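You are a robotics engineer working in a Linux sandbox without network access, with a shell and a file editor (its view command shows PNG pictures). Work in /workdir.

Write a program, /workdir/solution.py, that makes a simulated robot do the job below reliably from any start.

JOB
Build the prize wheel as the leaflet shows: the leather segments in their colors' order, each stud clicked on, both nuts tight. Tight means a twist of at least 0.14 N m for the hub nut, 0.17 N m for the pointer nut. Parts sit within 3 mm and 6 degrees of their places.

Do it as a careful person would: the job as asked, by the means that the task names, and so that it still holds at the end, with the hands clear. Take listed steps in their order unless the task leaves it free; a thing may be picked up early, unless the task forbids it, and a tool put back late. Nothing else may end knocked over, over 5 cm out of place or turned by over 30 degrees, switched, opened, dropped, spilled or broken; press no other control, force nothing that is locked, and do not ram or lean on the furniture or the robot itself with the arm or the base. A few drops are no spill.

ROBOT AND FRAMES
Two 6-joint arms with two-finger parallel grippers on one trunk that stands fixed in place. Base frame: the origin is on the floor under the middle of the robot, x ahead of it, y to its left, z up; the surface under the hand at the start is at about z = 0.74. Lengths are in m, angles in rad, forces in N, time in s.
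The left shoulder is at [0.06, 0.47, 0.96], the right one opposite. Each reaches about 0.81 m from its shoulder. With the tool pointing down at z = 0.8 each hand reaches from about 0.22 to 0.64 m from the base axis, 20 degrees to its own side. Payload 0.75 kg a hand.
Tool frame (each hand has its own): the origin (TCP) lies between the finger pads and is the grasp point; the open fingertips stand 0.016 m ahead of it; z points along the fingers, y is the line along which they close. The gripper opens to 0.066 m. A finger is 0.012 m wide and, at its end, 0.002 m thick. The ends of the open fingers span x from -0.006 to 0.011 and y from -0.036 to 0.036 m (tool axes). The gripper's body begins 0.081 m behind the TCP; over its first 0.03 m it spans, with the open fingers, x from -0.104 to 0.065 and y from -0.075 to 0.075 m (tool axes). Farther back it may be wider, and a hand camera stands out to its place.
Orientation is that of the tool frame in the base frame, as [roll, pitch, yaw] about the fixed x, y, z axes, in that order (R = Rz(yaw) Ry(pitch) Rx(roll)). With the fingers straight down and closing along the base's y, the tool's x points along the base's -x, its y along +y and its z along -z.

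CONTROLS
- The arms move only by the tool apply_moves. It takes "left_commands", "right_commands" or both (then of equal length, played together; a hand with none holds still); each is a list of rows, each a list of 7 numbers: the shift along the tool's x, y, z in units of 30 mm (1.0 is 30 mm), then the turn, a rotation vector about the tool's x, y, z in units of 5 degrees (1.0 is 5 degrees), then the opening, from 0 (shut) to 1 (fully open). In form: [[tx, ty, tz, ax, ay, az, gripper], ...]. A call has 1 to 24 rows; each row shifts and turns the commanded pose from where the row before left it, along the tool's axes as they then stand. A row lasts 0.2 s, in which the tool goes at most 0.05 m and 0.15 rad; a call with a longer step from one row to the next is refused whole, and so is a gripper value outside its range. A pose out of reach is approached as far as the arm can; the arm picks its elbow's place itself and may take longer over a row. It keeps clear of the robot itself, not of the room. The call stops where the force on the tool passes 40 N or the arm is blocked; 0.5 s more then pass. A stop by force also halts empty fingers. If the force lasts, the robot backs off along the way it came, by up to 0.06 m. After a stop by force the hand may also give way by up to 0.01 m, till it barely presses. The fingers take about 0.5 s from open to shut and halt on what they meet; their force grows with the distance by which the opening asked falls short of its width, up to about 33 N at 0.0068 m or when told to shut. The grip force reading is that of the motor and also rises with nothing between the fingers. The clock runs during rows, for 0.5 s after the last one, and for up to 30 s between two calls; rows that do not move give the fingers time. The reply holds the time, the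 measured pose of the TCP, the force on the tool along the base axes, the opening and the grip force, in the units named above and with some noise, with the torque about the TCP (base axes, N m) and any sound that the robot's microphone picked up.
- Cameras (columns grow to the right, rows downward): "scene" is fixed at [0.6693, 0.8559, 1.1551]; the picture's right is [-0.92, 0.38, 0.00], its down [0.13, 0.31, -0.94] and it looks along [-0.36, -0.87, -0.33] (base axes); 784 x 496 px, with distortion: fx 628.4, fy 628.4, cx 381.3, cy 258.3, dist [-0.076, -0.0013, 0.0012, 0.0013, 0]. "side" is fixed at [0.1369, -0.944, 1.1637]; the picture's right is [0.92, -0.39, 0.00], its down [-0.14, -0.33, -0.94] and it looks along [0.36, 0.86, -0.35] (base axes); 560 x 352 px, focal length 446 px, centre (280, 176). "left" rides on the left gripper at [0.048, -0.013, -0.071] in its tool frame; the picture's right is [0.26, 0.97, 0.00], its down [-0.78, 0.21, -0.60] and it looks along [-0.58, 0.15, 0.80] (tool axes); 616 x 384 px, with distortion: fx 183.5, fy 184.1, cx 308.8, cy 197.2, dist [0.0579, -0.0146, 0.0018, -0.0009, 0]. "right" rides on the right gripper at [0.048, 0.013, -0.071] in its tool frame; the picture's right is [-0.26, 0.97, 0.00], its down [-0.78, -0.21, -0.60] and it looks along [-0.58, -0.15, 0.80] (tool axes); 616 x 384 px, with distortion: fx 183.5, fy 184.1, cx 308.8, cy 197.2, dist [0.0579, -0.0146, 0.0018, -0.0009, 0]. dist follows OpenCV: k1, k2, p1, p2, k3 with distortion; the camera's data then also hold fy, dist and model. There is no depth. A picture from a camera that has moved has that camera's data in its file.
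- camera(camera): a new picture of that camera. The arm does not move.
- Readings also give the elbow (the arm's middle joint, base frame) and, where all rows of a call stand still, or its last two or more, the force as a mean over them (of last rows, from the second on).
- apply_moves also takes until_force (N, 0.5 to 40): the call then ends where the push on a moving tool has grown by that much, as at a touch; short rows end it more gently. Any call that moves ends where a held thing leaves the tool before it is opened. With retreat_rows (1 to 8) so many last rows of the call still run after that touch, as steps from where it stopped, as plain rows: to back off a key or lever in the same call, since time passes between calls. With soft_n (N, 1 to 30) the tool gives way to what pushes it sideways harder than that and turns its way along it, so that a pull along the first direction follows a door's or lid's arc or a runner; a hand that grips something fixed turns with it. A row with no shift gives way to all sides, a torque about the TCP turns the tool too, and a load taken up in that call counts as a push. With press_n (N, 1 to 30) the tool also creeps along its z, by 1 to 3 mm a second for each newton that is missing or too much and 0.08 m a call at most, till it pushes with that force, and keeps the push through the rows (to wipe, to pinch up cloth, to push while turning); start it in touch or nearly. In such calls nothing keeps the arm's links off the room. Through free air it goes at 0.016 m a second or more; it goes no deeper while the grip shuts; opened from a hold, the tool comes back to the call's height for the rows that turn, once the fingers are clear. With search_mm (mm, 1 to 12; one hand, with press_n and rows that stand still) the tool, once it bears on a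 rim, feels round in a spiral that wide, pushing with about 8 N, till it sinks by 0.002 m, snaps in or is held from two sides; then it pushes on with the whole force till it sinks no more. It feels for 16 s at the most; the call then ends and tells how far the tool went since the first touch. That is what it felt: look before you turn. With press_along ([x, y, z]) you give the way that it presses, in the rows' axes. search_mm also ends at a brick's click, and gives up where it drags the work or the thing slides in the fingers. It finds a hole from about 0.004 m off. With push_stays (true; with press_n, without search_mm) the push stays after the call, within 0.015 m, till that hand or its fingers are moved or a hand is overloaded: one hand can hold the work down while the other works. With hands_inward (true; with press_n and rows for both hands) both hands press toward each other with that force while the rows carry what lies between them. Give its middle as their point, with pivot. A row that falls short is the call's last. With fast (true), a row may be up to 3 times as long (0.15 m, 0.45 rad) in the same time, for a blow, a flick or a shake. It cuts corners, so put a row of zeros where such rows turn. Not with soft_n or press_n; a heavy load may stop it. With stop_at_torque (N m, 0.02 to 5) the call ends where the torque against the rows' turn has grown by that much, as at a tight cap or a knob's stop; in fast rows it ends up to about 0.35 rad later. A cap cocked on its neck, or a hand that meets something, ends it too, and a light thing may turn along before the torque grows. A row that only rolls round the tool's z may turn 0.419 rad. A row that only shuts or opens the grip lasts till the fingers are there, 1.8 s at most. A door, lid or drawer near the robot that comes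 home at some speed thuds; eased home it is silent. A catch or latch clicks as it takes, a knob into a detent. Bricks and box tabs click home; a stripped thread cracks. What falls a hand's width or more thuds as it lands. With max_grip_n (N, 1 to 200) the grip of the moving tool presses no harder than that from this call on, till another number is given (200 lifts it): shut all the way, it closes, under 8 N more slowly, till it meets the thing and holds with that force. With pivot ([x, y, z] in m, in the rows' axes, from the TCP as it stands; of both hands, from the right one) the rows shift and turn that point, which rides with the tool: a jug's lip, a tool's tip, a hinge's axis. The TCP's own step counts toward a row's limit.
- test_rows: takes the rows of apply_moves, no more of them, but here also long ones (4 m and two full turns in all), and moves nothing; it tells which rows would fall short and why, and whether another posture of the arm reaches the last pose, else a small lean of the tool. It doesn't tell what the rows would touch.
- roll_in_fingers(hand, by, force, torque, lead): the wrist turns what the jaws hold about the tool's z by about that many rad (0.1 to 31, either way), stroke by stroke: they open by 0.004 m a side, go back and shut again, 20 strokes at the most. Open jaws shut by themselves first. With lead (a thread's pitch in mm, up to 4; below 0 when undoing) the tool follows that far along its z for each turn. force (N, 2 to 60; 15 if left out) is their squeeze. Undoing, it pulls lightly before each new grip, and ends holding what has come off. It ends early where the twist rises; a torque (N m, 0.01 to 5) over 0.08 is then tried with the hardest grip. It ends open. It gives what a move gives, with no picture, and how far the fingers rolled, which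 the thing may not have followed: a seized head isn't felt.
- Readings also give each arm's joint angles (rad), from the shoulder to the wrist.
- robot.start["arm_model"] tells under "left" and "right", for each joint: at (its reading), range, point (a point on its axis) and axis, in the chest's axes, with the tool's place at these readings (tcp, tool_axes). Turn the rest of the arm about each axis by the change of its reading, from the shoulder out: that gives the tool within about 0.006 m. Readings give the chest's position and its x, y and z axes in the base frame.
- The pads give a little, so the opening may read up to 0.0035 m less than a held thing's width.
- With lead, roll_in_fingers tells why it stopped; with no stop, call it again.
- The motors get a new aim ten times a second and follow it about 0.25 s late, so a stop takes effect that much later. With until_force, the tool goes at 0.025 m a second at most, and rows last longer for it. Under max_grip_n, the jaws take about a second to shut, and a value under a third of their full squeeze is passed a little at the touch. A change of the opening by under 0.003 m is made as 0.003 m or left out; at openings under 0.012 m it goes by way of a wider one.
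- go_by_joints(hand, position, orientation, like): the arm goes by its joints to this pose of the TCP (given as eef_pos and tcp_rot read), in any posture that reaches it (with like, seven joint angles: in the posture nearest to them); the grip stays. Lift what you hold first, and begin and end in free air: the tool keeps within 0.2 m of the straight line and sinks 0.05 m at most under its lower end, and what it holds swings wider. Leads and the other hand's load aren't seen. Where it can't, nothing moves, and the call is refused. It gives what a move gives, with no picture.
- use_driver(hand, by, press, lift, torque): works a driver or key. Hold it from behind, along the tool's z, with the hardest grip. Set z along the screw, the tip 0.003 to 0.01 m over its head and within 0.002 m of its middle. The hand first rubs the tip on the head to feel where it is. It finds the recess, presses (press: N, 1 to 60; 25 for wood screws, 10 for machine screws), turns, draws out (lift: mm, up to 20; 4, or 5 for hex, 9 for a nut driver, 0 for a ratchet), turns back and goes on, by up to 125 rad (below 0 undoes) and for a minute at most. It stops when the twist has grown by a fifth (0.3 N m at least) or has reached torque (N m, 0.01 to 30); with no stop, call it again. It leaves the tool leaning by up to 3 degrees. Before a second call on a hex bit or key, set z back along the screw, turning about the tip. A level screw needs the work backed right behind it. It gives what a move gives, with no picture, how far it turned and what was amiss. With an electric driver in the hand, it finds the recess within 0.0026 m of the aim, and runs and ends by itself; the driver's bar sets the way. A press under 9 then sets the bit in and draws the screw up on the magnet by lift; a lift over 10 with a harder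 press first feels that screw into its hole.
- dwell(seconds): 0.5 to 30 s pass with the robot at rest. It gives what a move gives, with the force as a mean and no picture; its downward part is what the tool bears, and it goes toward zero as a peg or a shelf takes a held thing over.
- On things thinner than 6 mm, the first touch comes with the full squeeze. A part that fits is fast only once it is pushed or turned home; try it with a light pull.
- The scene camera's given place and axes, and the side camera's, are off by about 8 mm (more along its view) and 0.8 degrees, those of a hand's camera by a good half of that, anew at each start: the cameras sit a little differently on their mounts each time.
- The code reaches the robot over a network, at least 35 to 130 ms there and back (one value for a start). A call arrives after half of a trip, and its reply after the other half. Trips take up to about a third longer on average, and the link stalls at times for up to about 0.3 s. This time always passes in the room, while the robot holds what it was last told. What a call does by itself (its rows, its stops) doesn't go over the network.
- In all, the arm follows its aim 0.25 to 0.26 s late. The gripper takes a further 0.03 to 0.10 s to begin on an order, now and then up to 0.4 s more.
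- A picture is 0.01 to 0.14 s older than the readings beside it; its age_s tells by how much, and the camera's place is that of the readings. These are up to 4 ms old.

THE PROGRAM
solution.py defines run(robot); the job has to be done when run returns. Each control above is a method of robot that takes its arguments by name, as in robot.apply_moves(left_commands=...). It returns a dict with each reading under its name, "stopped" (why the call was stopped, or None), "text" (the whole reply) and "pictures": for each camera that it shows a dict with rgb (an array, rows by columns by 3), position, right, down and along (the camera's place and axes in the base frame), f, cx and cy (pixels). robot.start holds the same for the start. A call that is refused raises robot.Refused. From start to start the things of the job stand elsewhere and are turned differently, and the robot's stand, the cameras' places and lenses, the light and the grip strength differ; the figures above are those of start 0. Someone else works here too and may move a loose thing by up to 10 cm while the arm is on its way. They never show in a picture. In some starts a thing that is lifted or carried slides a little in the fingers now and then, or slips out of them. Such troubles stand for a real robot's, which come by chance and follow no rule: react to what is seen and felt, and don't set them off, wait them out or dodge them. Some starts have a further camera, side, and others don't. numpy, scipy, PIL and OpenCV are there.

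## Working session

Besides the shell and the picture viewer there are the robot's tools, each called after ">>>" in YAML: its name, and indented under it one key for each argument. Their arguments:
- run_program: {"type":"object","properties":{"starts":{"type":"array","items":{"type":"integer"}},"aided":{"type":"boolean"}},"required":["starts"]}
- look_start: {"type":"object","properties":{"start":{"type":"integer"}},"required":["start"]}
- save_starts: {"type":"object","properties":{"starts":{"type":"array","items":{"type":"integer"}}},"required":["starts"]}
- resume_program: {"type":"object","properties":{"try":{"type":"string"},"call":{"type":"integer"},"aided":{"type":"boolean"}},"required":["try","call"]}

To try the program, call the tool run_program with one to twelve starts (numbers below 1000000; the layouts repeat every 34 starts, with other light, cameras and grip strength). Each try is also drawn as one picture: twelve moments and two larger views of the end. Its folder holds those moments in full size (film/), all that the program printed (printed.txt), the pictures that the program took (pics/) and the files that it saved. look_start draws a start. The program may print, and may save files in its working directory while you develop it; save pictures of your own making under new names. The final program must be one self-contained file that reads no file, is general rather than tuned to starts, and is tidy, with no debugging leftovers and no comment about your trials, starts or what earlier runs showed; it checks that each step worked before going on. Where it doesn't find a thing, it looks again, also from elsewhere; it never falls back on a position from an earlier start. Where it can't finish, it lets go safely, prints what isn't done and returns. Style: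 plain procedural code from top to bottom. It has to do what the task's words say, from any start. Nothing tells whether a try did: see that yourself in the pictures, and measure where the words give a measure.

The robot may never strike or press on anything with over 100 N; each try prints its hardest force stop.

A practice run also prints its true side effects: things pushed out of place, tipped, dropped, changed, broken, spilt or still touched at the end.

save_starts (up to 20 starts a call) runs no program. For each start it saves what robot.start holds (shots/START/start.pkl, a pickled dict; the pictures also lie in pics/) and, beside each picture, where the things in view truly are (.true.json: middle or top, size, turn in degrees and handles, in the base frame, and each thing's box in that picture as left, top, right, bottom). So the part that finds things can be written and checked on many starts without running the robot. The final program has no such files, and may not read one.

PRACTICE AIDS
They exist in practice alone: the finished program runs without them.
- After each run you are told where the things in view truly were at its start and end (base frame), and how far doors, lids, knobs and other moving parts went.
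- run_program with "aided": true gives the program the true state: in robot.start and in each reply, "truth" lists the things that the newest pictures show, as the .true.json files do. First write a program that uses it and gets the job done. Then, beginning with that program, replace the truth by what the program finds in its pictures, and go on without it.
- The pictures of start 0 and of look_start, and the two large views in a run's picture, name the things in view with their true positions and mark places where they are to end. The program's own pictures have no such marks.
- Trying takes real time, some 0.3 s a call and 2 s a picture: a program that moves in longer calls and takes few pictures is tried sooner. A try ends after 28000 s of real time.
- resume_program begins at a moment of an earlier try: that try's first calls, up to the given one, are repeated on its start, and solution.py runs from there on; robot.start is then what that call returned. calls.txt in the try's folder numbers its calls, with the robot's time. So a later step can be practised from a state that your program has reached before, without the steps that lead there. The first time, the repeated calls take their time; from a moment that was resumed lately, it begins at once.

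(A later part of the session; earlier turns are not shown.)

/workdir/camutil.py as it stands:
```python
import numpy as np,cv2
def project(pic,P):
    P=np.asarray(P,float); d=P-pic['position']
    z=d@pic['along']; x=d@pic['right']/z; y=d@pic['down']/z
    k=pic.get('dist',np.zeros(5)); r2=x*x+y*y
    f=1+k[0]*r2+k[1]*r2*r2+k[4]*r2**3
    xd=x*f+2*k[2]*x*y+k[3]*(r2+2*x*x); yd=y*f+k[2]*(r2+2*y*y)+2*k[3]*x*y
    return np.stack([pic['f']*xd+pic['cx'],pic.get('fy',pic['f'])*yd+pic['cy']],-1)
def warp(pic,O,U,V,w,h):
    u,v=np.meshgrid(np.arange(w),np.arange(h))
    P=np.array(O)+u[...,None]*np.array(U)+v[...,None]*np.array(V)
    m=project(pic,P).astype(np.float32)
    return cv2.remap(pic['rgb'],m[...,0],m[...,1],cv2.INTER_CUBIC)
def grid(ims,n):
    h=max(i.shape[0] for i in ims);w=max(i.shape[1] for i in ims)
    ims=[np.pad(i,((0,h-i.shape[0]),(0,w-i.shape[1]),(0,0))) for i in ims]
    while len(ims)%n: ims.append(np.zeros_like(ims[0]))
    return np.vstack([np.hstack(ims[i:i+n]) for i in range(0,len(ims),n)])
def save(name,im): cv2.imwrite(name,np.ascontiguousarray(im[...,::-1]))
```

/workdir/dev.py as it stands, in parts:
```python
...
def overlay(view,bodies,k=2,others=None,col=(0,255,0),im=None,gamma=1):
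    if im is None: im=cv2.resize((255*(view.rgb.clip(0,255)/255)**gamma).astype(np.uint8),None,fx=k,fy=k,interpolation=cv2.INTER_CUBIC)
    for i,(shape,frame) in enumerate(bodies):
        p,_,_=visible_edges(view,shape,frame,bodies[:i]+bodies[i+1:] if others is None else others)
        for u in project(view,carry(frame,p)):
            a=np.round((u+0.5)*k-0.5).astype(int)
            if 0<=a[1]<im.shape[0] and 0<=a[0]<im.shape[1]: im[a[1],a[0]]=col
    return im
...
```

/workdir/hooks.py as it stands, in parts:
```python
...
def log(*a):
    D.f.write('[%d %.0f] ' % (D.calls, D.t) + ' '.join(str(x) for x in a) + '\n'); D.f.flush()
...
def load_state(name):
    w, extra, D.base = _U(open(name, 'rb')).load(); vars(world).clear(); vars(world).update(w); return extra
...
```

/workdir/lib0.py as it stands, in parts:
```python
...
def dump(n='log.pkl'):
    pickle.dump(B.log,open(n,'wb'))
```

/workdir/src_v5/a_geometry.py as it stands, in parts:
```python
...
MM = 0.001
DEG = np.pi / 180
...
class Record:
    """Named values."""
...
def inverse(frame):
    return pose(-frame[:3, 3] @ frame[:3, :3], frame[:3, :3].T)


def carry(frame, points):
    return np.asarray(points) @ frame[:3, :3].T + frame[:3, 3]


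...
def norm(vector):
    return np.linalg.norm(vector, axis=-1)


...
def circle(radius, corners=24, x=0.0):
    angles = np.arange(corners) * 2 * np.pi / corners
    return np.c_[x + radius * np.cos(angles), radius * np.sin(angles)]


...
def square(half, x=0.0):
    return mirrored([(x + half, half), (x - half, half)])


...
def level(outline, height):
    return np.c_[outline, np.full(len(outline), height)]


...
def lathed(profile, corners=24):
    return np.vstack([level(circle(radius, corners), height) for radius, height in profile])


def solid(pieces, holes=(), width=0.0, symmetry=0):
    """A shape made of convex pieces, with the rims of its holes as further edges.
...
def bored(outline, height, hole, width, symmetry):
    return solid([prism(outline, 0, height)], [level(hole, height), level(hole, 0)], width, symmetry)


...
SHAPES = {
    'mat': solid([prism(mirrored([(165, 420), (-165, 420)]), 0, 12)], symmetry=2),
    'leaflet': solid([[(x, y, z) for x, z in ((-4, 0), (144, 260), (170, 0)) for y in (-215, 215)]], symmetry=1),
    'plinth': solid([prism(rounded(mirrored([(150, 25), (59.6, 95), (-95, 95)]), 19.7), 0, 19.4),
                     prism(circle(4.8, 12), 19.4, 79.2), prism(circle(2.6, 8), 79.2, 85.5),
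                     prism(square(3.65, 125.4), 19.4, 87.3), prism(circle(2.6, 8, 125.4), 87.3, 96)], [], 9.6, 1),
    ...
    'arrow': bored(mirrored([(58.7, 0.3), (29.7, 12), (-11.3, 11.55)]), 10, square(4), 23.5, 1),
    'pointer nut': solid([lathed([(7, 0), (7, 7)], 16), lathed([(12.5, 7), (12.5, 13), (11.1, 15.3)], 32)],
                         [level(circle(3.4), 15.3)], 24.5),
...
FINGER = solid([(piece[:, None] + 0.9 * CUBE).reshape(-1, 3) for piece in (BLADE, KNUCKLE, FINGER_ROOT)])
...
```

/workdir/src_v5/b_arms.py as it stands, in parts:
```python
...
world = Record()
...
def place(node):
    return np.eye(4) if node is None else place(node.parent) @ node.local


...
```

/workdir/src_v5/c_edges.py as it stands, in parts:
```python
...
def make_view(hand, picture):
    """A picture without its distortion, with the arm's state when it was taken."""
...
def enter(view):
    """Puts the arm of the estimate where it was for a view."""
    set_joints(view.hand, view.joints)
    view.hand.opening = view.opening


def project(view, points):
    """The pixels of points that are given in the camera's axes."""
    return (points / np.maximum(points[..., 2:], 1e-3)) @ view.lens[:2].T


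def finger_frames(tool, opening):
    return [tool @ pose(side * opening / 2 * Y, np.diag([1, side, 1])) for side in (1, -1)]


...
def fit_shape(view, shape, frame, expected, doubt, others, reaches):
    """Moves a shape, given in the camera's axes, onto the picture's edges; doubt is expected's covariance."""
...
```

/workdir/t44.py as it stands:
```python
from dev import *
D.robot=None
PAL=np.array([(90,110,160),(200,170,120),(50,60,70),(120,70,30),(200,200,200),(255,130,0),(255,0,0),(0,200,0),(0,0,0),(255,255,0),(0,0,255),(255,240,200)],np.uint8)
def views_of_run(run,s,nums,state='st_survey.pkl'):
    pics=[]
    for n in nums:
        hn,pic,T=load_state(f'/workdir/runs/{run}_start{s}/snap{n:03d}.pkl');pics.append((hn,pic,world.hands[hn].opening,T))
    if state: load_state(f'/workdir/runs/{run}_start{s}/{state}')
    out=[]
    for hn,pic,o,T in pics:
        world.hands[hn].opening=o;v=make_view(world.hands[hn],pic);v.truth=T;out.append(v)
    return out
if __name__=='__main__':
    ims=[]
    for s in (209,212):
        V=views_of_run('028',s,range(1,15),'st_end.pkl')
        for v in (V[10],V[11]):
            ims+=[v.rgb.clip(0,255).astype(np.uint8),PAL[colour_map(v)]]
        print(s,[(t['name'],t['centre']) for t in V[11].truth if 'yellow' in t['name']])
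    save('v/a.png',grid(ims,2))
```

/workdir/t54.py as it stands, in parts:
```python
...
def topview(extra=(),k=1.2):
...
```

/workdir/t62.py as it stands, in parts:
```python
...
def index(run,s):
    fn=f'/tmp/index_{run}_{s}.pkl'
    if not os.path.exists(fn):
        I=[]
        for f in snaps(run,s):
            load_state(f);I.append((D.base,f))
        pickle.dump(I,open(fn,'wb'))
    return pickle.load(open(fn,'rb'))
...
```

```bash
cd /workdir && tail -32 /tmp/bash_jobs.1000/2236bf12a188/stdout; cat /tmp/bash_jobs.1000/2236bf12a188/stderr
```

```text
        V=views_of_run('028',s,range(1,15),'st_end.pkl')
        for v in (V[10],V[11]):
            ims+=[v.rgb.clip(0,255).astype(np.uint8),PAL[colour_map(v)]]
        print(s,[(t['name'],t['centre']) for t in V[11].truth if 'yellow' in t['name']])
    save('v/a.png',grid(ims,2))
stud
  tilt -60..-17 n=6 old [-2.3  0.5  1.2] [1.1 0.6 0.7] new [-0.9  0.4 -0.3] [0.5 0.6 0.7]
  tilt -17..-3 n=22 old [-0.9  0.   0.2] [0.7 0.9 0.5] new [-0.6  0.1 -0.3] [0.9 0.9 0.7]
  tilt -3..3 n=25 old [-0.3  0.1 -0.1] [0.5 0.7 0.8] new [-0.4 -0.1  0.2] [1.  0.9 1.6]
  tilt 3..12 n=1 old [ 0.5  0.  -1.6] [0. 0. 0.] new [ 0.9  0.1 -2.9] [0. 0. 0.]
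  tilt 12..22 n=1 old [-1.  -0.3 -0.9] [0. 0. 0.] new [-1.  -0.3 -0.3] [0. 0. 0.]
  tilt 22..60 n=3 old [ 0.1  0.1 -1.4] [0.2 0.9 0.2] new [ 0.1 -0.   0.1] [0.2 0.8 0.2]
segment
  tilt -60..-17 n=5 old [0.2 0.3 0.3] [0.8 0.5 0.3] new [ 0.4 -0.   0.4] [0.6 0.3 0.3]
  tilt -17..-3 n=13 old [-0.1  0.7  0.7] [1.2 1.1 1.2] new [0.3 0.6 0.2] [1.1 1.1 1.8]
  tilt -3..3 n=44 old [ 0.3 -0.   0.2] [1.  0.5 0.7] new [0.4 0.  0.4] [1.5 0.5 1.9]
  tilt 3..12 n=6 old [-0.1  0.2  0.3] [0.3 0.6 0.7] new [ 0.5  0.1 -0.1] [1.1 0.5 0.7]
  tilt 12..22 n=1 old [ 0.5 -0.1 -0.4] [0. 0. 0.] new [ 0.8 -0.2 -2.3] [0. 0. 0.]
cover
  tilt -60..-17 n=4 old [ 0.7 -0.2 -1.1] [0.7 0.7 0.9] new [-1.4 -0.1  0.3] [1.7 0.9 1.2]
  tilt -17..-3 n=1 old [ 0.4 -0.6 -1.3] [0. 0. 0.] new [-1.  -0.2  0.4] [0. 0. 0.]
  tilt -3..3 n=5 old [-0.4 -0.  -1. ] [1.1 0.6 0.7] new [-1.5  0.3  0.3] [0.6 0.8 0.5]
  tilt 22..60 n=1 old [ 1.6 -0.4 -0. ] [0. 0. 0.] new [ 1.7 -0.4  0.7] [0. 0. 0.]
post
  tilt -60..-17 n=2 old [-1.6 -0.9  0.5] [0.1 0.4 0.2] new [-1.6 -1.   0.4] [0.4 0.3 0.7]
  tilt -17..-3 n=1 old [-3.1  0.1  1.4] [0. 0. 0.] new [-3.   0.1  1.2] [0. 0. 0.]
  tilt -3..3 n=5 old [-1.8  0.4  1.5] [0.6 0.7 0.6] new [-1.3  0.3  0.3] [0.7 0.7 0.4]
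  tilt 22..60 n=2 old [-0.2 -0.9  1.6] [0.5 0.  0.3] new [ 0.  -1.   0.5] [0.9 0.3 0.1]
arrow
  tilt -17..-3 n=1 old [ 0.1 -0.3 -0.8] [0. 0. 0.] new [-0.9 -0.1  0.1] [0. 0. 0.]
  tilt -3..3 n=8 old [ 0.5 -0.4 -0.5] [0.3 0.5 0.4] new [-0.4 -0.2  0.7] [0.2 0.4 0.8]
  tilt 3..12 n=1 old [-0.6  0.5 -0.4] [0. 0. 0.] new [-1.   0.6  0.9] [0. 0. 0.]

real	10m3.262s
user	16m17.128s
sys	0m4.747s
```

```bash
cd /workdir && cat > t65.py <<'E'
from t54 import *
ims=[]
for f in ('031_start224/st_survey','031_start224/st_bush','031_start225/st_survey','031_start218/st_survey'):
    load_state(f'runs/{f}.pkl');ims.append(topview(k=0.7))
save('v/a.png',grid(ims,2))
E
python3 t65.py
```

```text
(no output)
```

View /workdir/v/a.png

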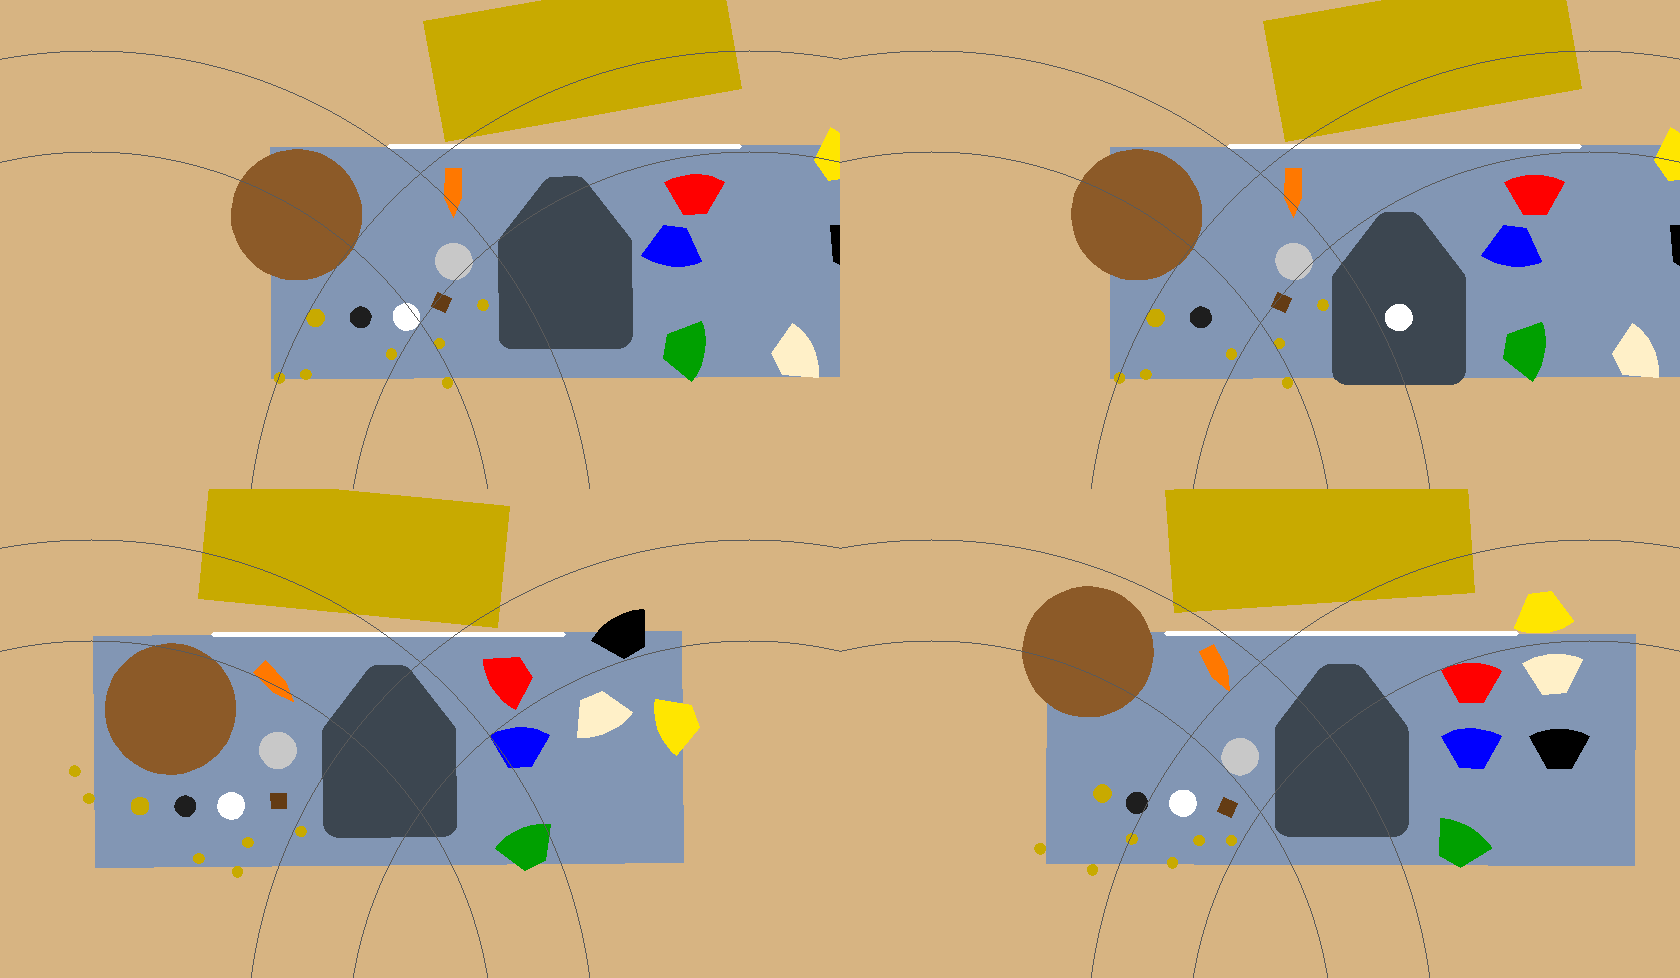

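```bash
cd /workdir && python3 -c "
import pickle,numpy as np
np.set_printoptions(precision=1,suppress=True,linewidth=200)
R=pickle.load(open('/tmp/t64.pkl','rb'))
for s,k,n,c,a,b in sorted([r for r in R if r[1]=='stud'],key=lambda r:r[4][0]): print(s,n,c,'tilt %.0f'%a[0],a[1:],b[1:],'***'*bool(np.hypot(*b[1:3])>1.5))
for s,k,n,c,a,b in R:
    if k=='segment' and (np.hypot(*b[1:3])>2 or np.hypot(*a[1:3])>2): print(s,n,c,'tilt %.0f'%a[0],a[1:],b[1:])
"
```

```text
223 stud 3 673 tilt -32 [-2.   0.5  1.8] [-0.1  0.  -0.5] 
218 stud 3 870 tilt -31 [-3.8  0.2  2. ] [-1.   0.3  0.3] 
219 stud 3 825 tilt -25 [-3.8  0.7  1.6] [-1.3  0.6 -1.7] 
219 stud 3 702 tilt -21 [-1.9 -0.5  0.7] [-0.7 -0.2 -0.2] 
223 stud 5 1264 tilt -21 [-1.8  1.6  0.1] [-1.6  1.6 -0.1] ***
218 stud 4 1195 tilt -20 [-0.9  0.2  0.9] [-0.5 -0.   0.4] 
218 stud 4 1054 tilt -16 [-0.9 -0.   0.4] [ 0.8  0.4 -1.1] 
223 stud 4 1199 tilt -16 [-1.3  1.7 -0.3] [-0.7  1.3 -0.6] 
222 stud 6 534 tilt -15 [-1.2 -0.   0.4] [-1.2 -0.   0.3] 
226 stud 5 679 tilt -15 [-1.1 -1.3 -0.5] [-1.1 -1.5 -0.6] ***
225 stud 4 997 tilt -15 [-2.1 -1.1  0.6] [-0.8 -1.  -0.7] 
221 stud 6 1139 tilt -15 [-1.4  0.   0.4] [-0.   0.2 -0.9] 
222 stud 2 332 tilt -14 [-1.8  1.2  0.5] [-3.2  1.8 -0.1] ***
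218 stud 3 695 tilt -14 [-1.  -0.4  0.4] [-0.1 -0.1 -0.6] 
223 stud 4 905 tilt -14 [-0.7  1.7 -0.4] [-0.7  1.7 -0.4] ***
225 stud 4 756 tilt -13 [-1.2 -0.7  0.2] [-0.4 -0.7 -0.7] 
225 stud 4 888 tilt -12 [-0.3 -1.  -0.1] [ 1.4 -0.9 -2.3] ***
223 stud 4 734 tilt -12 [-0.5  1.3 -0.2] [-1.   1.4  0.4] ***
218 stud 5 1313 tilt -11 [-2.1 -0.2  0.9] [-0.5  0.2  0.8] 
216 stud 3 523 tilt -10 [-1.4  0.3 -0.1] [-1.6  0.3  0.1] ***
219 stud 4 1008 tilt -10 [ 1.4  0.9 -0.4] [-0.5  0.2 -0.2] 
218 stud 3 582 tilt -10 [-0.8 -0.5  0.5] [-0.6 -0.5  0.3] 
219 stud 5 1083 tilt -9 [-1.   0.3  1.2] [-0.6  0.4  0.9] 
219 stud 6 1142 tilt -5 [-0.2  0.3  0.9] [0.1 0.4 0.4] 
217 stud 4 419 tilt -5 [-0.4 -0.4 -0.4] [-0.3 -0.4 -0.5] 
216 stud 4 571 tilt -4 [-1.  -0.9  0.3] [-1.1 -0.9  0.3] 
220 stud 4 764 tilt -4 [-0.5 -0.6  0. ] [-0.1 -0.5 -0.4] 
220 stud 3 563 tilt -4 [-0.9 -0.3  1.2] [-0.3 -0.1  0.1] 
216 stud 1 376 tilt -1 [-1.  -0.7  0.9] [-0.9 -0.7  1. ] 
227 stud 6 1148 tilt -1 [-0.2 -0.9 -0.4] [ 0.1 -0.8 -1. ] 
220 stud 5 804 tilt -0 [0.1 1.4 0. ] [0.1 1.2 0.3] 
223 stud 5 1455 tilt -0 [-0.9  0.3  0.2] [-0.9  0.3  0.1] 
220 stud 3 701 tilt 0 [-0.2 -0.6 -0.2] [ 0.1 -0.6 -0.5] 
218 stud 6 1367 tilt 0 [-0.   1.3  1.1] [-0.3  1.   1. ] 
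217 stud 3 385 tilt 0 [-0.2  1.3  0.2] [-0.1  1.5  0.2] 
226 stud 1 531 tilt 0 [-0.1 -0.2 -1. ] [-0.3 -0.2 -0.7] 
226 stud 4 640 tilt 0 [ 0.1 -0.1 -0.6] [-0.1 -0.1 -0.3] 
227 stud 2 604 tilt 0 [0.  0.4 0.5] [0.3 0.5 0. ] 
225 stud 2 680 tilt 1 [ 0.2  0.3 -0. ] [-0.   0.3  0.3] 
222 stud 5 500 tilt 1 [ 0.1  0.7 -0.3] [ 0.2  0.7 -0.4] 
226 stud 5 809 tilt 1 [-0.2 -0.7 -0.8] [-1.  -1.1 -1.2] 
227 stud 4 784 tilt 1 [-0.8  0.4 -0.1] [-0.9  0.6  0.3] 
219 stud 3 927 tilt 1 [-1.4  0.4  0.5] [-1.1 -0.4 -0.4] 
221 stud 5 727 tilt 1 [-1.1 -1.6  0.1] [-1.2 -1.7  0.4] ***
227 stud 5 865 tilt 1 [-0.9 -0.4  0.5] [-0.5 -0.3 -0.1] 
221 stud 4 681 tilt 1 [-0.1  0.5 -0.9] [ 0.3  0.7 -1.6] 
225 stud 4 1208 tilt 1 [-0.3  0.3 -0.1] [ 0.5 -0.8 -0.5] 
225 stud 4 1399 tilt 1 [ 0.3 -0.7 -0.9] [ 0.2 -0.7 -0.7] 
221 stud 2 517 tilt 1 [-0.6  0.  -0.6] [-0.2 -0.3 -1.2] 
227 stud 6 977 tilt 1 [-0.6 -0.4 -0.3] [-1.  -0.7  0.1] 
218 stud 3 998 tilt 1 [1.1 1.  1.4] [1.5 1.2 1.1] ***
216 stud 5 651 tilt 2 [ 0.3 -0.5 -2.2] [-4.5 -2.   7.1] ***
220 stud 6 861 tilt 3 [ 0.  -0.1  0.9] [ 0.2 -0.   0.6] 
226 stud 2 570 tilt 4 [ 0.5  0.  -1.6] [ 0.9  0.1 -2.9] 
222 stud 4 426 tilt 17 [-1.  -0.3 -0.9] [-1.  -0.3 -0.3] 
217 stud 5 450 tilt 28 [-0.2 -1.  -1.8] [-0.1 -0.9 -0.1] 
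223 stud 6 1519 tilt 29 [ 0.2  1.2 -1.2] [0.3 1.  0.4] 
217 stud 6 488 tilt 29 [ 0.2  0.1 -1.3] [ 0.2 -0.1  0.2] 
218 red 184 tilt 3 [-2.6 -1.1  4.3] [-4.9  0.7 10.9]
219 green 283 tilt 1 [1.6 1.2 0.4] [ 2.1  1.  -0.4]
222 blue 122 tilt 1 [0.2 0.3 0.2] [ 3.8 -0.8 -2.5]
222 cream 144 tilt 2 [0.9 0.1 0.1] [ 2.  -0.5 -2.9]
223 red 185 tilt -1 [-3.6 -0.6  0.4] [-5.9 -0.   4.3]
225 green 315 tilt 6 [-0.6  0.6  1. ] [ 2.9  0.  -1.1]
225 yellow 455 tilt 2 [ 2.5 -0.  -0.1] [2.6 0.2 0.3]
226 yellow 323 tilt -17 [-3.7  3.7  3.9] [-0.8  4.2  2.9]
226 yellow 461 tilt -11 [ 0.9  2.3 -0.6] [ 3.7  1.  -5.4]
```

```bash
cd /workdir && cat > t66.py <<'E'
from t62 import *
from multiprocessing import Pool
def one(a):
    run,s=a;R=[];cur=None
    for c,f in index(run,s):
        hn,pic,T=load_state(f);h=world.hands[hn];th=h.held
        if not th: cur=None;continue
        if cur is None or cur[0]!=th.name: cur=[th.name,th.local.copy(),0,c]
        cur[2]+=1
        if cur[2]>4 or th.kind in('segment','disc'): continue
        v=make_view(h,pic);enter(v)
        C=inverse(place(h.camera));prior=C@place(h.wobble)@cur[1] if False else C@place(h)@cur[1]
        others=finger_frames(inverse(h.camera.local),v.opening)
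        v.hand=None;v.rgb=v.rgb.astype(np.float16)
        R.append((s,th.kind,cur[3],cur[2],v,prior,C@place(th),others,[t for t in T if th.kind in t['name']][:1]))
    return R
if __name__=='__main__':
    R=sum(Pool(2).map(one,[('031',s) for s in range(216,228)]),[])
    pickle.dump(R,open('/tmp/t66.pkl','wb'));print(len(R))
    for k in ('stud','cover','post','arrow','bush'): print([r[-1] for r in R if r[1]==k and r[-1]][0])
E
time python3 t66.py
```

```text
827
[{'name': 'dome stud', 'centre': [0.34, 0.391, 0.79], 'size': [0.015, 0.015, 0.015], 'yaw': 146.0, 'tilt': 1, 'foot_top_z': [0.782, 0.797]}]
[{'name': 'hub cover', 'centre': [0.48, 0.199, 0.789], 'size': [0.052, 0.052, 0.018], 'yaw': -90.0, 'tilt': 0, 'foot_top_z': [0.78, 0.798]}]
[{'name': 'pointer post', 'centre': [0.425, 0.216, 0.812], 'size': [0.022, 0.022, 0.06], 'yaw': -28.0, 'tilt': 0, 'foot_top_z': [0.782, 0.842]}]
[{'name': 'pointer arrow', 'centre': [0.561, 0.198, 0.787], 'size': [0.024, 0.07, 0.01], 'yaw': 77.0, 'tilt': 1, 'foot_top_z': [0.781, 0.792]}]
[{'name': 'nylon bush', 'centre': [0.401, 0.265, 0.79], 'size': [0.038, 0.038, 0.016], 'yaw': -89.0, 'tilt': 1, 'foot_top_z': [0.782, 0.798]}]
real	0m23.441s
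user	0m24.014s
sys	0m11.467s
```

```bash
cd /workdir && cat > t67.py <<'E'
from dev import *
R=pickle.load(open('/tmp/t66.pkl','rb'))
def ang(r):
    m=carry(r[5],SHAPES[r[1]].middle);return np.arccos(-r[5][:3,2]@m/norm(m))/DEG
def fitfree(r,shape):
    v=Record(**vars(r[4]));v.rgb=v.rgb.astype(np.float32)
    others=[(FINGER,f) for f in r[7]]
    doubt=np.diag(np.square([5*MM]*3+[0.02]*3))
    return fit_shape(v,shape,r[6],r[5],doubt,others,(3,2,1.5,1.5)),v,others
if __name__=='__main__':
    S=sorted([r for r in R if r[1]=='stud' and r[3]==1],key=ang);ims=[]
    for r in S[::4]+S[-5:]:
        fit,v,others=fitfree(r,SHAPES['stud'])
        u=project(v,carry(fit.frame,SHAPES['stud'].middle)).round().astype(int);k=6;h=26
        im=overlay(v,[(SHAPES['stud'],fit.frame)],k,others=others)
        im=im[(u[1]-h)*k:(u[1]+h)*k,(u[0]-h)*k:(u[0]+h)*k].copy();cv2.putText(im,'%.0f'%ang(r),(4,20),0,0.7,(255,255,255),2);ims.append(im)
    save('v/a.png',grid(ims,5))
E
python3 t67.py
```

```text
(no output)
```

View /workdir/v/a.png

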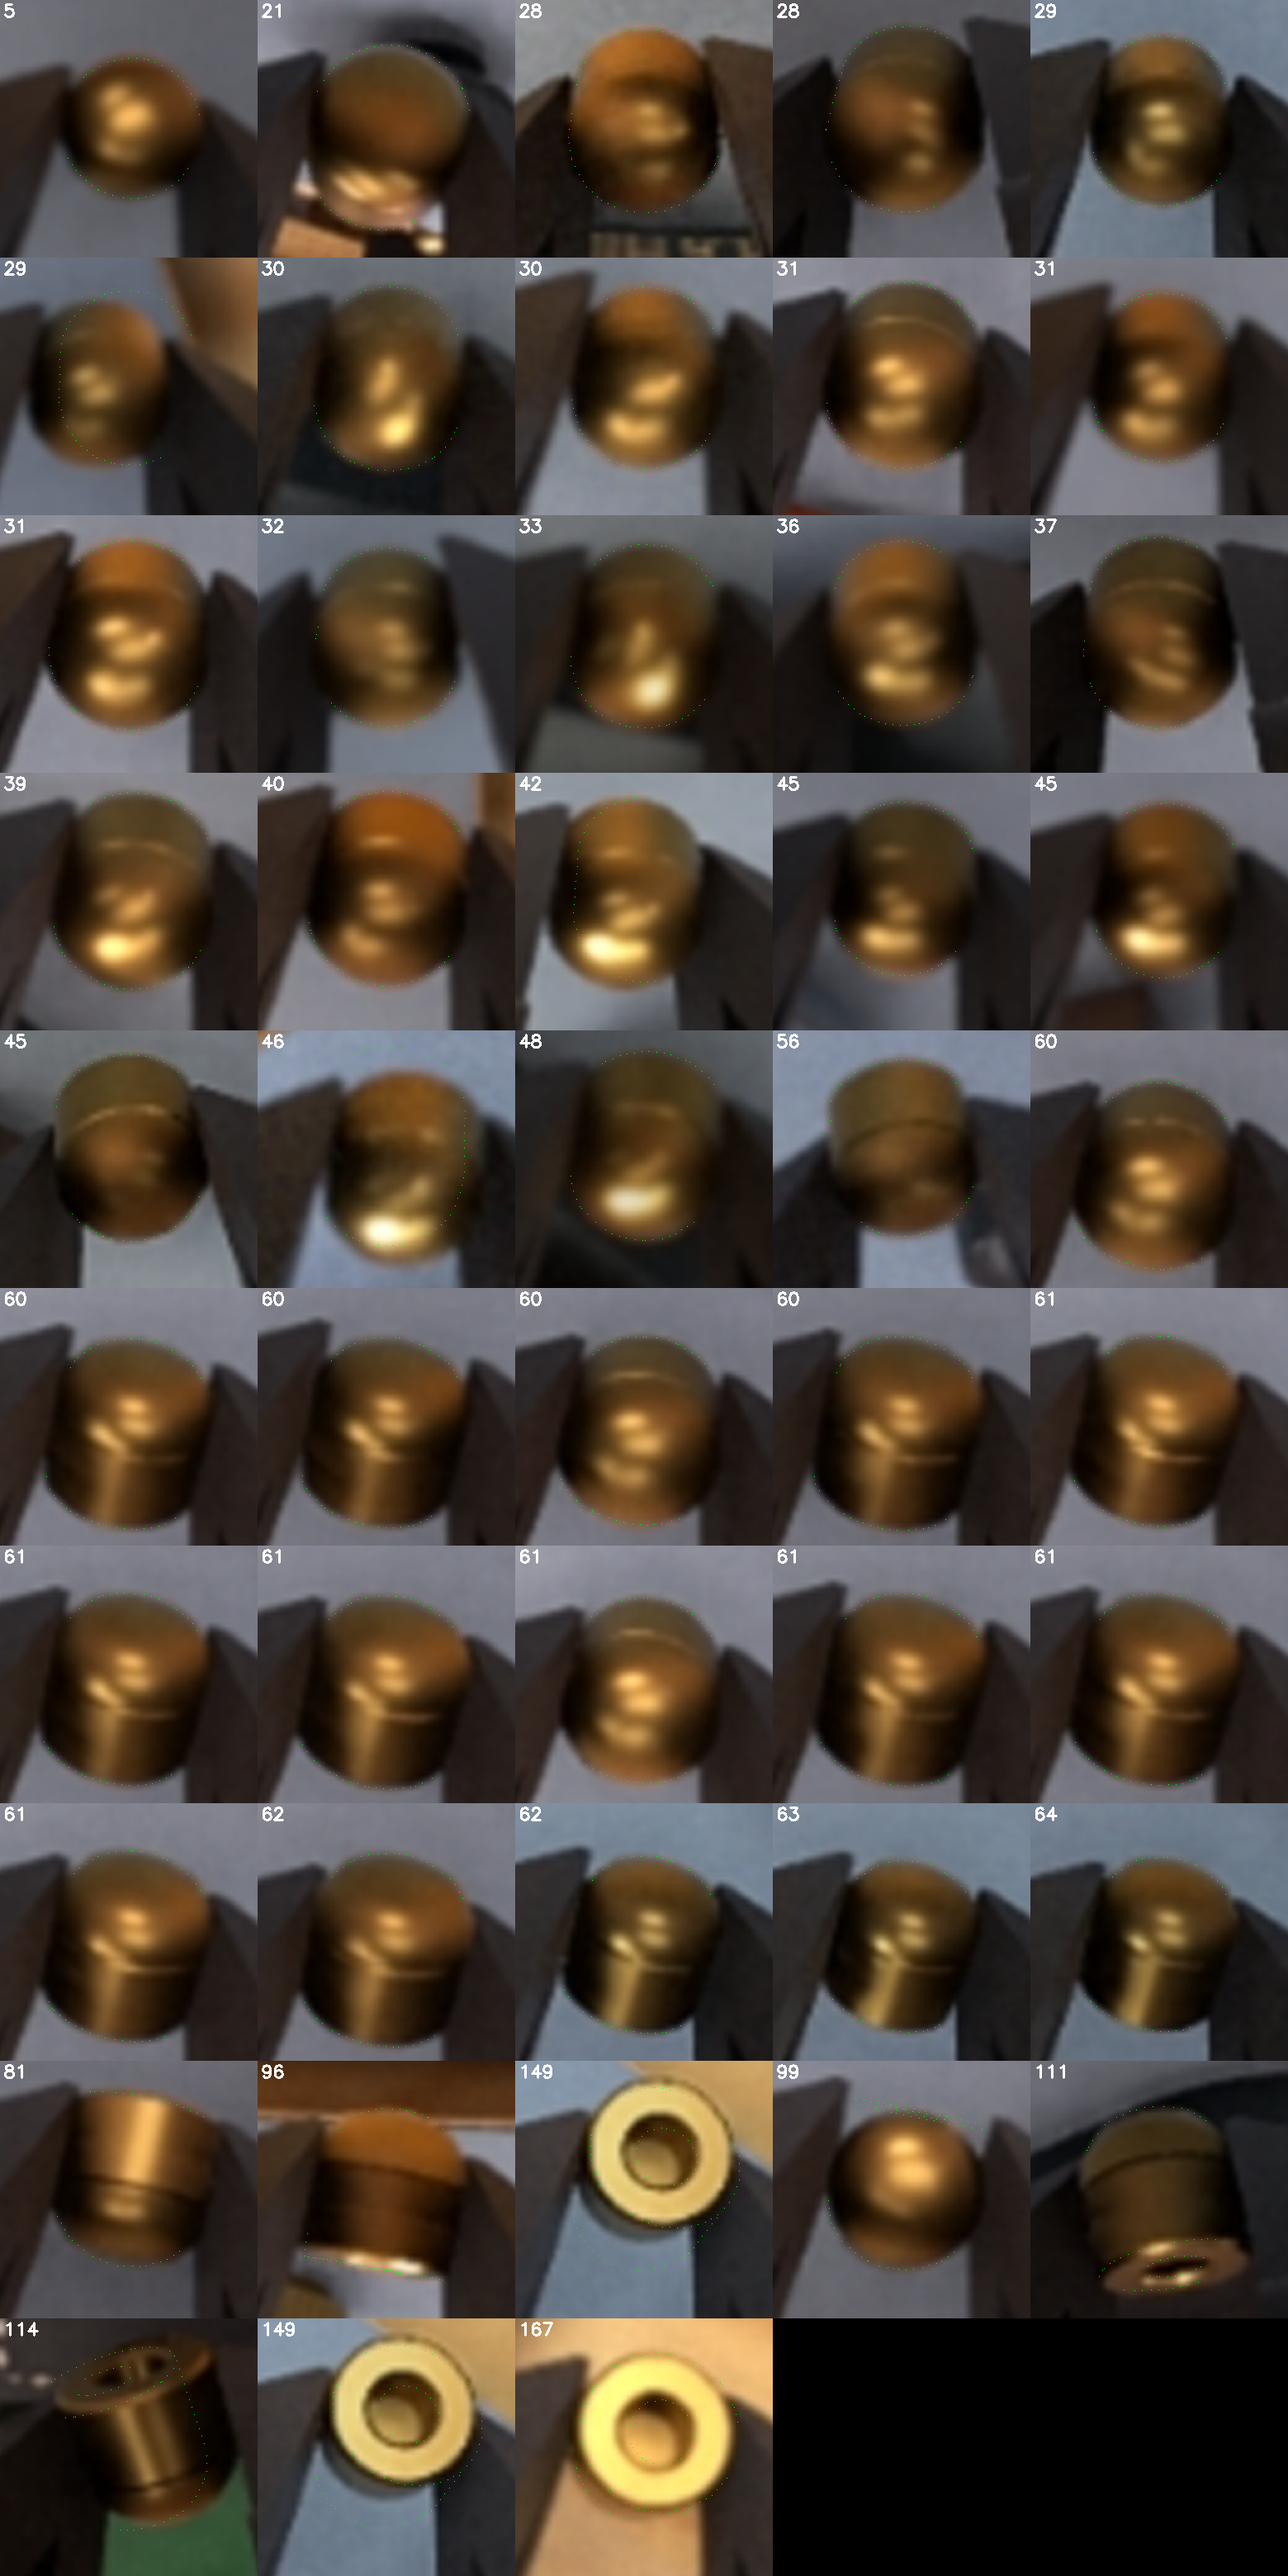

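```bash
cd /workdir && cat > t68.py <<'E'
from t67 import *
def drift(r,shape):
    fit,v,o=fitfree(r,shape)
    if not fit: return np.nan,0
    a=carry(fit.frame,shape.middle);b=carry(r[5],shape.middle)
    # least squares with free translation
    return (norm(a)-norm(b))*1e3,fit.score
def stud(Rr,h,H):
    return solid([lathed([(Rr,0)]+[(max(Rr*np.cos(a),0.5),h+(H-h)*np.sin(a)) for a in np.linspace(0,np.pi/2,6)],20)],[level(circle(3.1,12),0)],15)
S=[r for r in R if r[1]=='stud' and r[3]in(1,2,3) and r[5][2,2]<-0.0 and ang(r)<75 and abs(inverse(r[5])@r[6]-np.eye(4))[:3,:3].max()<0.15]
S=[r for r in S if drift(r,SHAPES['stud'])[1]>0.7]
A=np.array([ang(r) for r in S]);print(len(S))
def report(name,shape):
    d=np.array([drift(r,shape) for r in S])
    print(name,' '.join('%d:%.1f(%.1f,n%d)'%(lo,np.median(d[m,0]),d[m,0].std(),m.sum()) for lo,hi in((0,15),(15,33),(33,42),(42,52),(52,75)) for m in [(A>=lo)&(A<hi)] if m.any()),'score %.3f'%d[:,1].mean())
report('old',SHAPES['stud'])
for p in ((7.5,9,15),(7.5,10,15),(7.5,10,15.4),(7.6,10,15),(7.6,9,15),(7.6,9.5,15.2),(7.6,10.5,15),(7.7,9,15)): report(p,stud(*p))
for kind,shapes in (('cover',[solid([lathed([(a,0),(a,b),(7,c)],36)],[level(circle(6),c),level(circle(6),0)],52) for a,b,c in((26,16.3,17.3),(26,17,18),(26,17.5,18),(26.2,17,18),(26.3,16.3,17.3))]),('post',[bored(square(a),b,square(4),22,4) for a,b in((11,60),(10.8,60),(11,59.5),(10.8,59.5))]),('arrow',[SHAPES['arrow']]),('bush',[SHAPES['bush']]),('hub nut',[SHAPES['hub nut']]),('pointer nut',[SHAPES['pointer nut']])):
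    S=[r for r in R if r[1]==kind and r[3] in(1,2)];A=np.array([ang(r) for r in S])
    for sh in shapes: report(kind,sh)
E
time python3 t68.py
```

```text
375
old 0:-1.2(1.0,n11) 15:0.6(1.2,n106) 33:0.6(0.8,n61) 42:1.2(1.1,n58) 52:2.4(1.2,n139) score 0.924
(7.5, 9, 15) 0:-2.2(1.0,n11) 15:-1.8(1.2,n106) 33:-2.1(0.8,n61) 42:-1.5(1.7,n58) 52:-1.1(1.2,n139) score 0.911
(7.5, 10, 15) 0:-1.2(1.0,n11) 15:-0.2(1.2,n106) 33:-0.5(0.9,n61) 42:-0.1(1.3,n58) 52:-0.1(1.2,n139) score 0.929
(7.5, 10, 15.4) 0:-1.4(1.0,n11) 15:0.1(1.2,n106) 33:0.0(0.8,n61) 42:0.6(1.1,n58) 52:1.0(1.2,n139) score 0.934
(7.6, 10, 15) 0:-0.0(1.1,n11) 15:0.6(1.2,n106) 33:0.2(0.9,n61) 42:0.6(1.2,n58) 52:0.3(1.2,n139) score 0.932
(7.6, 9, 15) 0:-1.1(1.0,n11) 15:-0.9(1.2,n106) 33:-1.2(0.8,n61) 42:-0.8(1.3,n58) 52:-0.6(1.2,n139) score 0.923
(7.6, 9.5, 15.2) 0:-0.6(1.1,n11) 15:0.1(1.2,n106) 33:-0.2(0.8,n61) 42:0.2(1.3,n58) 52:0.5(1.2,n139) score 0.933
(7.6, 10.5, 15) 0:0.4(1.0,n11) 15:1.5(1.2,n106) 33:1.1(1.0,n61) 42:1.3(1.2,n58) 52:0.9(1.1,n139) score 0.938
(7.7, 9, 15) 0:0.2(1.1,n11) 15:0.0(1.2,n106) 33:-0.4(0.9,n61) 42:-0.2(1.2,n58) 52:-0.1(1.2,n139) score 0.931
cover 0:-0.9(0.0,n2) 15:-0.7(1.1,n12) 33:-0.9(0.9,n10) 42:-1.0(0.0,n2) 52:-1.9(0.7,n6) score 0.768
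cover 0:-0.2(0.1,n2) 15:0.0(1.1,n12) 33:0.0(0.7,n10) 42:-0.5(0.0,n2) 52:-0.8(0.8,n6) score 0.760
cover 0:0.3(0.1,n2) 15:0.5(1.0,n12) 33:0.5(0.7,n10) 42:-0.2(0.0,n2) 52:-0.5(0.7,n6) score 0.750
cover 0:0.5(0.0,n2) 15:0.0(0.9,n12) 33:0.3(0.9,n10) 42:0.2(0.0,n2) 52:-0.4(0.7,n6) score 0.758
cover 0:0.1(0.0,n2) 15:-0.6(1.0,n12) 33:-0.5(1.0,n10) 42:-0.7(0.8,n2) 52:-1.2(0.6,n6) score 0.758
post 0:0.8(0.2,n4) 15:1.3(0.2,n16) 33:0.1(0.2,n2) 42:0.4(0.6,n6) score 0.738
post 0:-0.2(0.2,n4) 15:-0.1(0.4,n16) 33:-1.4(0.2,n2) 42:-0.8(0.7,n6) score 0.724
post 0:0.3(0.2,n4) 15:0.9(0.2,n16) 33:-0.4(0.3,n2) 42:-0.2(0.6,n6) score 0.738
post 0:-0.7(0.2,n4) 15:-0.5(0.3,n16) 33:-1.7(0.2,n2) 42:-1.1(0.7,n6) score 0.730
arrow 0:-0.4(1.0,n3) 15:-0.7(1.2,n24) 33:-0.4(0.3,n8) 42:-0.4(0.5,n4) score 0.765
bush 0:-0.6(0.3,n2) 15:0.8(0.1,n4) 33:0.7(0.4,n10) 42:0.3(0.8,n4) 52:0.8(0.6,n6) score 0.802
hub nut 15:0.5(0.6,n40) score 0.849
pointer nut 15:-0.5(0.4,n40) score 0.842
real	0m43.741s
user	0m42.605s
sys	0m1.124s
```

```bash
cd /workdir && cat > t69.py <<'E'
import re,pickle,numpy as np
np.set_printoptions(precision=1,suppress=True,linewidth=220)
R=pickle.load(open('/tmp/t64.pkl','rb'))
for s,k,n,c,a,b in sorted([r for r in R if r[1]=='stud'],key=lambda r:r[4][0]):
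    L=[l for l in open(f'runs/031_start{s}/log.txt') if l[0]=='[' and int(l[1:].split()[0])>=c]
    T=[];end=''
    for l in L:
        if 'TROUBLE' in l or 'LEFT' in l: end=l.split(']',1)[1][:30].strip();break
        if ' touch ' in l: T.append([float(x) for x in l.split('[')[2].split(']')[0].split()][:3])
    T=np.array(T)
    if len(T): print(s,n,c,'tilt %.0f'%a[0],'err',a[1:],'n',len(T),'z',T[:,2],'last',T[-1,:2],end[:12])
E
python3 t69.py
```

```text
223 stud 3 673 tilt -32 err [-2.   0.5  1.8] n 1 z [3.5] last [-0.6  0.5] LEFT stud 3 
218 stud 3 870 tilt -31 err [-3.8  0.2  2. ] n 12 z [6.8 5.7 5.6 5.9 6.1 5.6 5.9 6.1 5.7 5.2 6.3 6.7] last [-1.2  2.2] TROUBLE the 
219 stud 3 825 tilt -25 err [-3.8  0.7  1.6] n 12 z [7.2 8.1 7.8 8.6 6.1 5.7 5.7 5.1 5.9 6.  5.9 5.8] last [0.1 2.2] TROUBLE the 
219 stud 3 702 tilt -21 err [-1.9 -0.5  0.7] n 12 z [7.9 7.1 7.7 6.4 7.  6.5 7.1 6.6 6.4 7.  6.5 6.1] last [1.2 1. ] TROUBLE the 
223 stud 5 1264 tilt -21 err [-1.8  1.6  0.1] n 12 z [7.8 8.  6.7 7.3 7.4 7.9 7.4 6.5 7.4 6.4 6.9 7.3] last [-0.1  0.9] TROUBLE the 
218 stud 4 1195 tilt -20 err [-0.9  0.2  0.9] n 10 z [6.9 6.8 6.9 6.3 6.1 5.8 6.4 6.7 6.5 4.3] last [0.8 2.5] LEFT stud 4 
218 stud 4 1054 tilt -16 err [-0.9 -0.   0.4] n 12 z [7.2 6.6 6.1 8.7 6.7 7.5 7.1 7.7 7.  7.3 7.6 7.6] last [-0.9 -1.1] TROUBLE the 
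223 stud 4 1199 tilt -16 err [-1.3  1.7 -0.3] n 1 z [3.7] last [ 0.6 -0.1] LEFT stud 4 
222 stud 6 534 tilt -15 err [-1.2 -0.   0.4] n 1 z [4.] last [0.1 1. ] LEFT stud 6 
226 stud 5 679 tilt -15 err [-1.1 -1.3 -0.5] n 12 z [8.3 5.7 7.6 8.5 7.8 7.8 7.9 8.  8.1 8.5 6.7 7.8] last [0.6 0.2] TROUBLE the 
225 stud 4 997 tilt -15 err [-2.1 -1.1  0.6] n 12 z [7.6 6.8 7.8 7.3 8.4 6.7 8.7 7.1 6.8 7.5 7.2 7. ] last [-1.3 -0.7] TROUBLE the 
221 stud 6 1139 tilt -15 err [-1.4  0.   0.4] n 2 z [7.1 3.4] last [ 0.9 -1.3] LEFT stud 6 
222 stud 2 332 tilt -14 err [-1.8  1.2  0.5] n 3 z [6.7 3.9 4.3] last [ 0.3 -0.1] LEFT stud 2 
218 stud 3 695 tilt -14 err [-1.  -0.4  0.4] n 12 z [6.9 6.6 7.7 7.6 7.8 7.2 6.9 7.3 6.5 6.9 7.3 7.5] last [-0.2  1.5] TROUBLE the 
223 stud 4 905 tilt -14 err [-0.7  1.7 -0.4] n 11 z [ 4.4 10.   9.6  8.9  8.9  9.   8.8  9.2  9.6  9.3  9.3] last [0.1 2.3] TROUBLE some
225 stud 4 756 tilt -13 err [-1.2 -0.7  0.2] n 7 z [8.3 7.6 7.9 7.4 8.5 7.9 8.5] last [ 0.3 -0.8] TROUBLE some
225 stud 4 888 tilt -12 err [-0.3 -1.  -0.1] n 6 z [7.5 7.1 7.5 8.2 7.2 7.4] last [ 1.9 -0.4] TROUBLE some
223 stud 4 734 tilt -12 err [-0.5  1.3 -0.2] n 12 z [4.7 8.9 9.5 9.1 9.3 9.  9.4 8.8 9.1 8.8 8.8 9.8] last [ 1.6 -0.7] TROUBLE the 
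218 stud 5 1313 tilt -11 err [-2.1 -0.2  0.9] n 1 z [5.] last [ 0.4 -1.5] LEFT stud 5 
216 stud 3 523 tilt -10 err [-1.4  0.3 -0.1] n 2 z [7.9 4.5] last [-0.6 -0.8] LEFT stud 3 
219 stud 4 1008 tilt -10 err [ 1.4  0.9 -0.4] n 2 z [8.6 4.7] last [0.2 0.5] LEFT stud 4 
218 stud 3 582 tilt -10 err [-0.8 -0.5  0.5] n 12 z [7.2 7.6 7.5 7.5 6.9 7.7 7.6 7.4 7.2 7.1 6.4 6.7] last [1.  0.8] TROUBLE the 
219 stud 5 1083 tilt -9 err [-1.   0.3  1.2] n 1 z [5.1] last [-0.  -0.2] LEFT stud 5 
219 stud 6 1142 tilt -5 err [-0.2  0.3  0.9] n 2 z [7.6 3.3] last [-0.4  0.1] LEFT stud 6 
217 stud 4 419 tilt -5 err [-0.4 -0.4 -0.4] n 1 z [4.3] last [0.1 0.5] LEFT stud 4 
216 stud 4 571 tilt -4 err [-1.  -0.9  0.3] n 4 z [7.6 6.9 7.1 5. ] last [ 0.9 -0. ] LEFT stud 4 
220 stud 4 764 tilt -4 err [-0.5 -0.6  0. ] n 1 z [4.8] last [ 0.4 -0.9] LEFT stud 4 
220 stud 3 563 tilt -4 err [-0.9 -0.3  1.2] n 12 z [5.7 7.4 6.8 7.5 5.7 7.8 7.4 6.9 6.8 7.3 6.4 6.6] last [ 2.5 -2. ] TROUBLE the 
216 stud 1 376 tilt -1 err [-1.  -0.7  0.9] n 1 z [3.8] last [ 0.3 -1.1] LEFT stud 1 
227 stud 6 1148 tilt -1 err [-0.2 -0.9 -0.4] n 8 z [8.  8.1 8.4 7.5 7.4 8.  7.3 5.7] last [1.  0.9] LEFT stud 6 
220 stud 5 804 tilt -0 err [0.1 1.4 0. ] n 1 z [4.7] last [-0.7  0.9] LEFT stud 5 
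223 stud 5 1455 tilt -0 err [-0.9  0.3  0.2] n 1 z [3.8] last [-0.6  0.1] LEFT stud 5 
220 stud 3 701 tilt 0 err [-0.2 -0.6 -0.2] n 1 z [3.5] last [-0.4 -0. ] LEFT stud 3 
218 stud 6 1367 tilt 0 err [-0.   1.3  1.1] n 1 z [3.3] last [-0.4  0.1] LEFT stud 6 
217 stud 3 385 tilt 0 err [-0.2  1.3  0.2] n 1 z [4.5] last [-0.5 -0.3] LEFT stud 3 
226 stud 1 531 tilt 0 err [-0.1 -0.2 -1. ] n 2 z [7.5 4.7] last [-0.1  0.6] LEFT stud 1 
226 stud 4 640 tilt 0 err [ 0.1 -0.1 -0.6] n 1 z [4.1] last [-0.4  0.8] LEFT stud 4 
227 stud 2 604 tilt 0 err [0.  0.4 0.5] n 1 z [5.4] last [0.5 0.5] LEFT stud 2 
225 stud 2 680 tilt 1 err [ 0.2  0.3 -0. ] n 1 z [4.6] last [-0.4 -0.4] LEFT stud 2 
222 stud 5 500 tilt 1 err [ 0.1  0.7 -0.3] n 1 z [4.5] last [-0.4  0.1] LEFT stud 5 
226 stud 5 809 tilt 1 err [-0.2 -0.7 -0.8] n 1 z [3.7] last [-0.2  0.1] LEFT stud 5 
227 stud 4 784 tilt 1 err [-0.8  0.4 -0.1] n 5 z [6.4 7.9 7.3 7.9 3.5] last [-1.1 -0.1] LEFT stud 4 
219 stud 3 927 tilt 1 err [-1.4  0.4  0.5] n 4 z [7.2 7.5 7.3 3.4] last [ 0.2 -0.6] LEFT stud 3 
221 stud 5 727 tilt 1 err [-1.1 -1.6  0.1] n 1 z [4.2] last [-0.1 -0.5] LEFT stud 5 
227 stud 5 865 tilt 1 err [-0.9 -0.4  0.5] n 1 z [3.3] last [0.7 0.6] LEFT stud 5 
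221 stud 4 681 tilt 1 err [-0.1  0.5 -0.9] n 1 z [4.9] last [-0.5 -0.2] LEFT stud 4 
225 stud 4 1208 tilt 1 err [-0.3  0.3 -0.1] n 12 z [ 8.1  6.3  8.1  6.9  8.7  9.   9.1  9.4  9.5  9.9 10.1 10.4] last [ 1.7 -1.5] TROUBLE the 
225 stud 4 1399 tilt 1 err [ 0.3 -0.7 -0.9] n 12 z [ 8.2  8.4  9.1 10.1  9.3  9.4  9.8  9.8 10.   8.6  6.6  5.3] last [-1.9  0.6] LEFT stud 4 
221 stud 2 517 tilt 1 err [-0.6  0.  -0.6] n 1 z [4.6] last [0.1 0.2] LEFT stud 2 
227 stud 6 977 tilt 1 err [-0.6 -0.4 -0.3] n 12 z [7.6 7.3 7.5 7.6 8.5 8.5 9.  5.8 9.6 9.4 9.6 9.2] last [ 0.2 -0.8] TROUBLE the 
218 stud 3 998 tilt 1 err [1.1 1.  1.4] n 4 z [6.7 6.6 7.  4.5] last [ 0.6 -0.5] LEFT stud 3 
216 stud 5 651 tilt 2 err [ 0.3 -0.5 -2.2] n 2 z [9. 4.] last [-0.   0.3] LEFT stud 5 
220 stud 6 861 tilt 3 err [ 0.  -0.1  0.9] n 4 z [6.4 6.9 6.1 5.1] last [ 1.3 -0.4] LEFT stud 6 
226 stud 2 570 tilt 4 err [ 0.5  0.  -1.6] n 1 z [4.] last [-0.2  0.1] LEFT stud 2 
222 stud 4 426 tilt 17 err [-1.  -0.3 -0.9] n 2 z [8.2 5.4] last [-0.6  0.5] LEFT stud 4 
217 stud 5 450 tilt 28 err [-0.2 -1.  -1.8] n 1 z [3.7] last [-0.5  0.2] LEFT stud 5 
223 stud 6 1519 tilt 29 err [ 0.2  1.2 -1.2] n 1 z [3.5] last [0. 0.] LEFT stud 6 
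217 stud 6 488 tilt 29 err [ 0.2  0.1 -1.3] n 6 z [8.9 8.8 5.9 5.8 5.9 4.9] last [-0.6 -0.4] LEFT stud 6 
```

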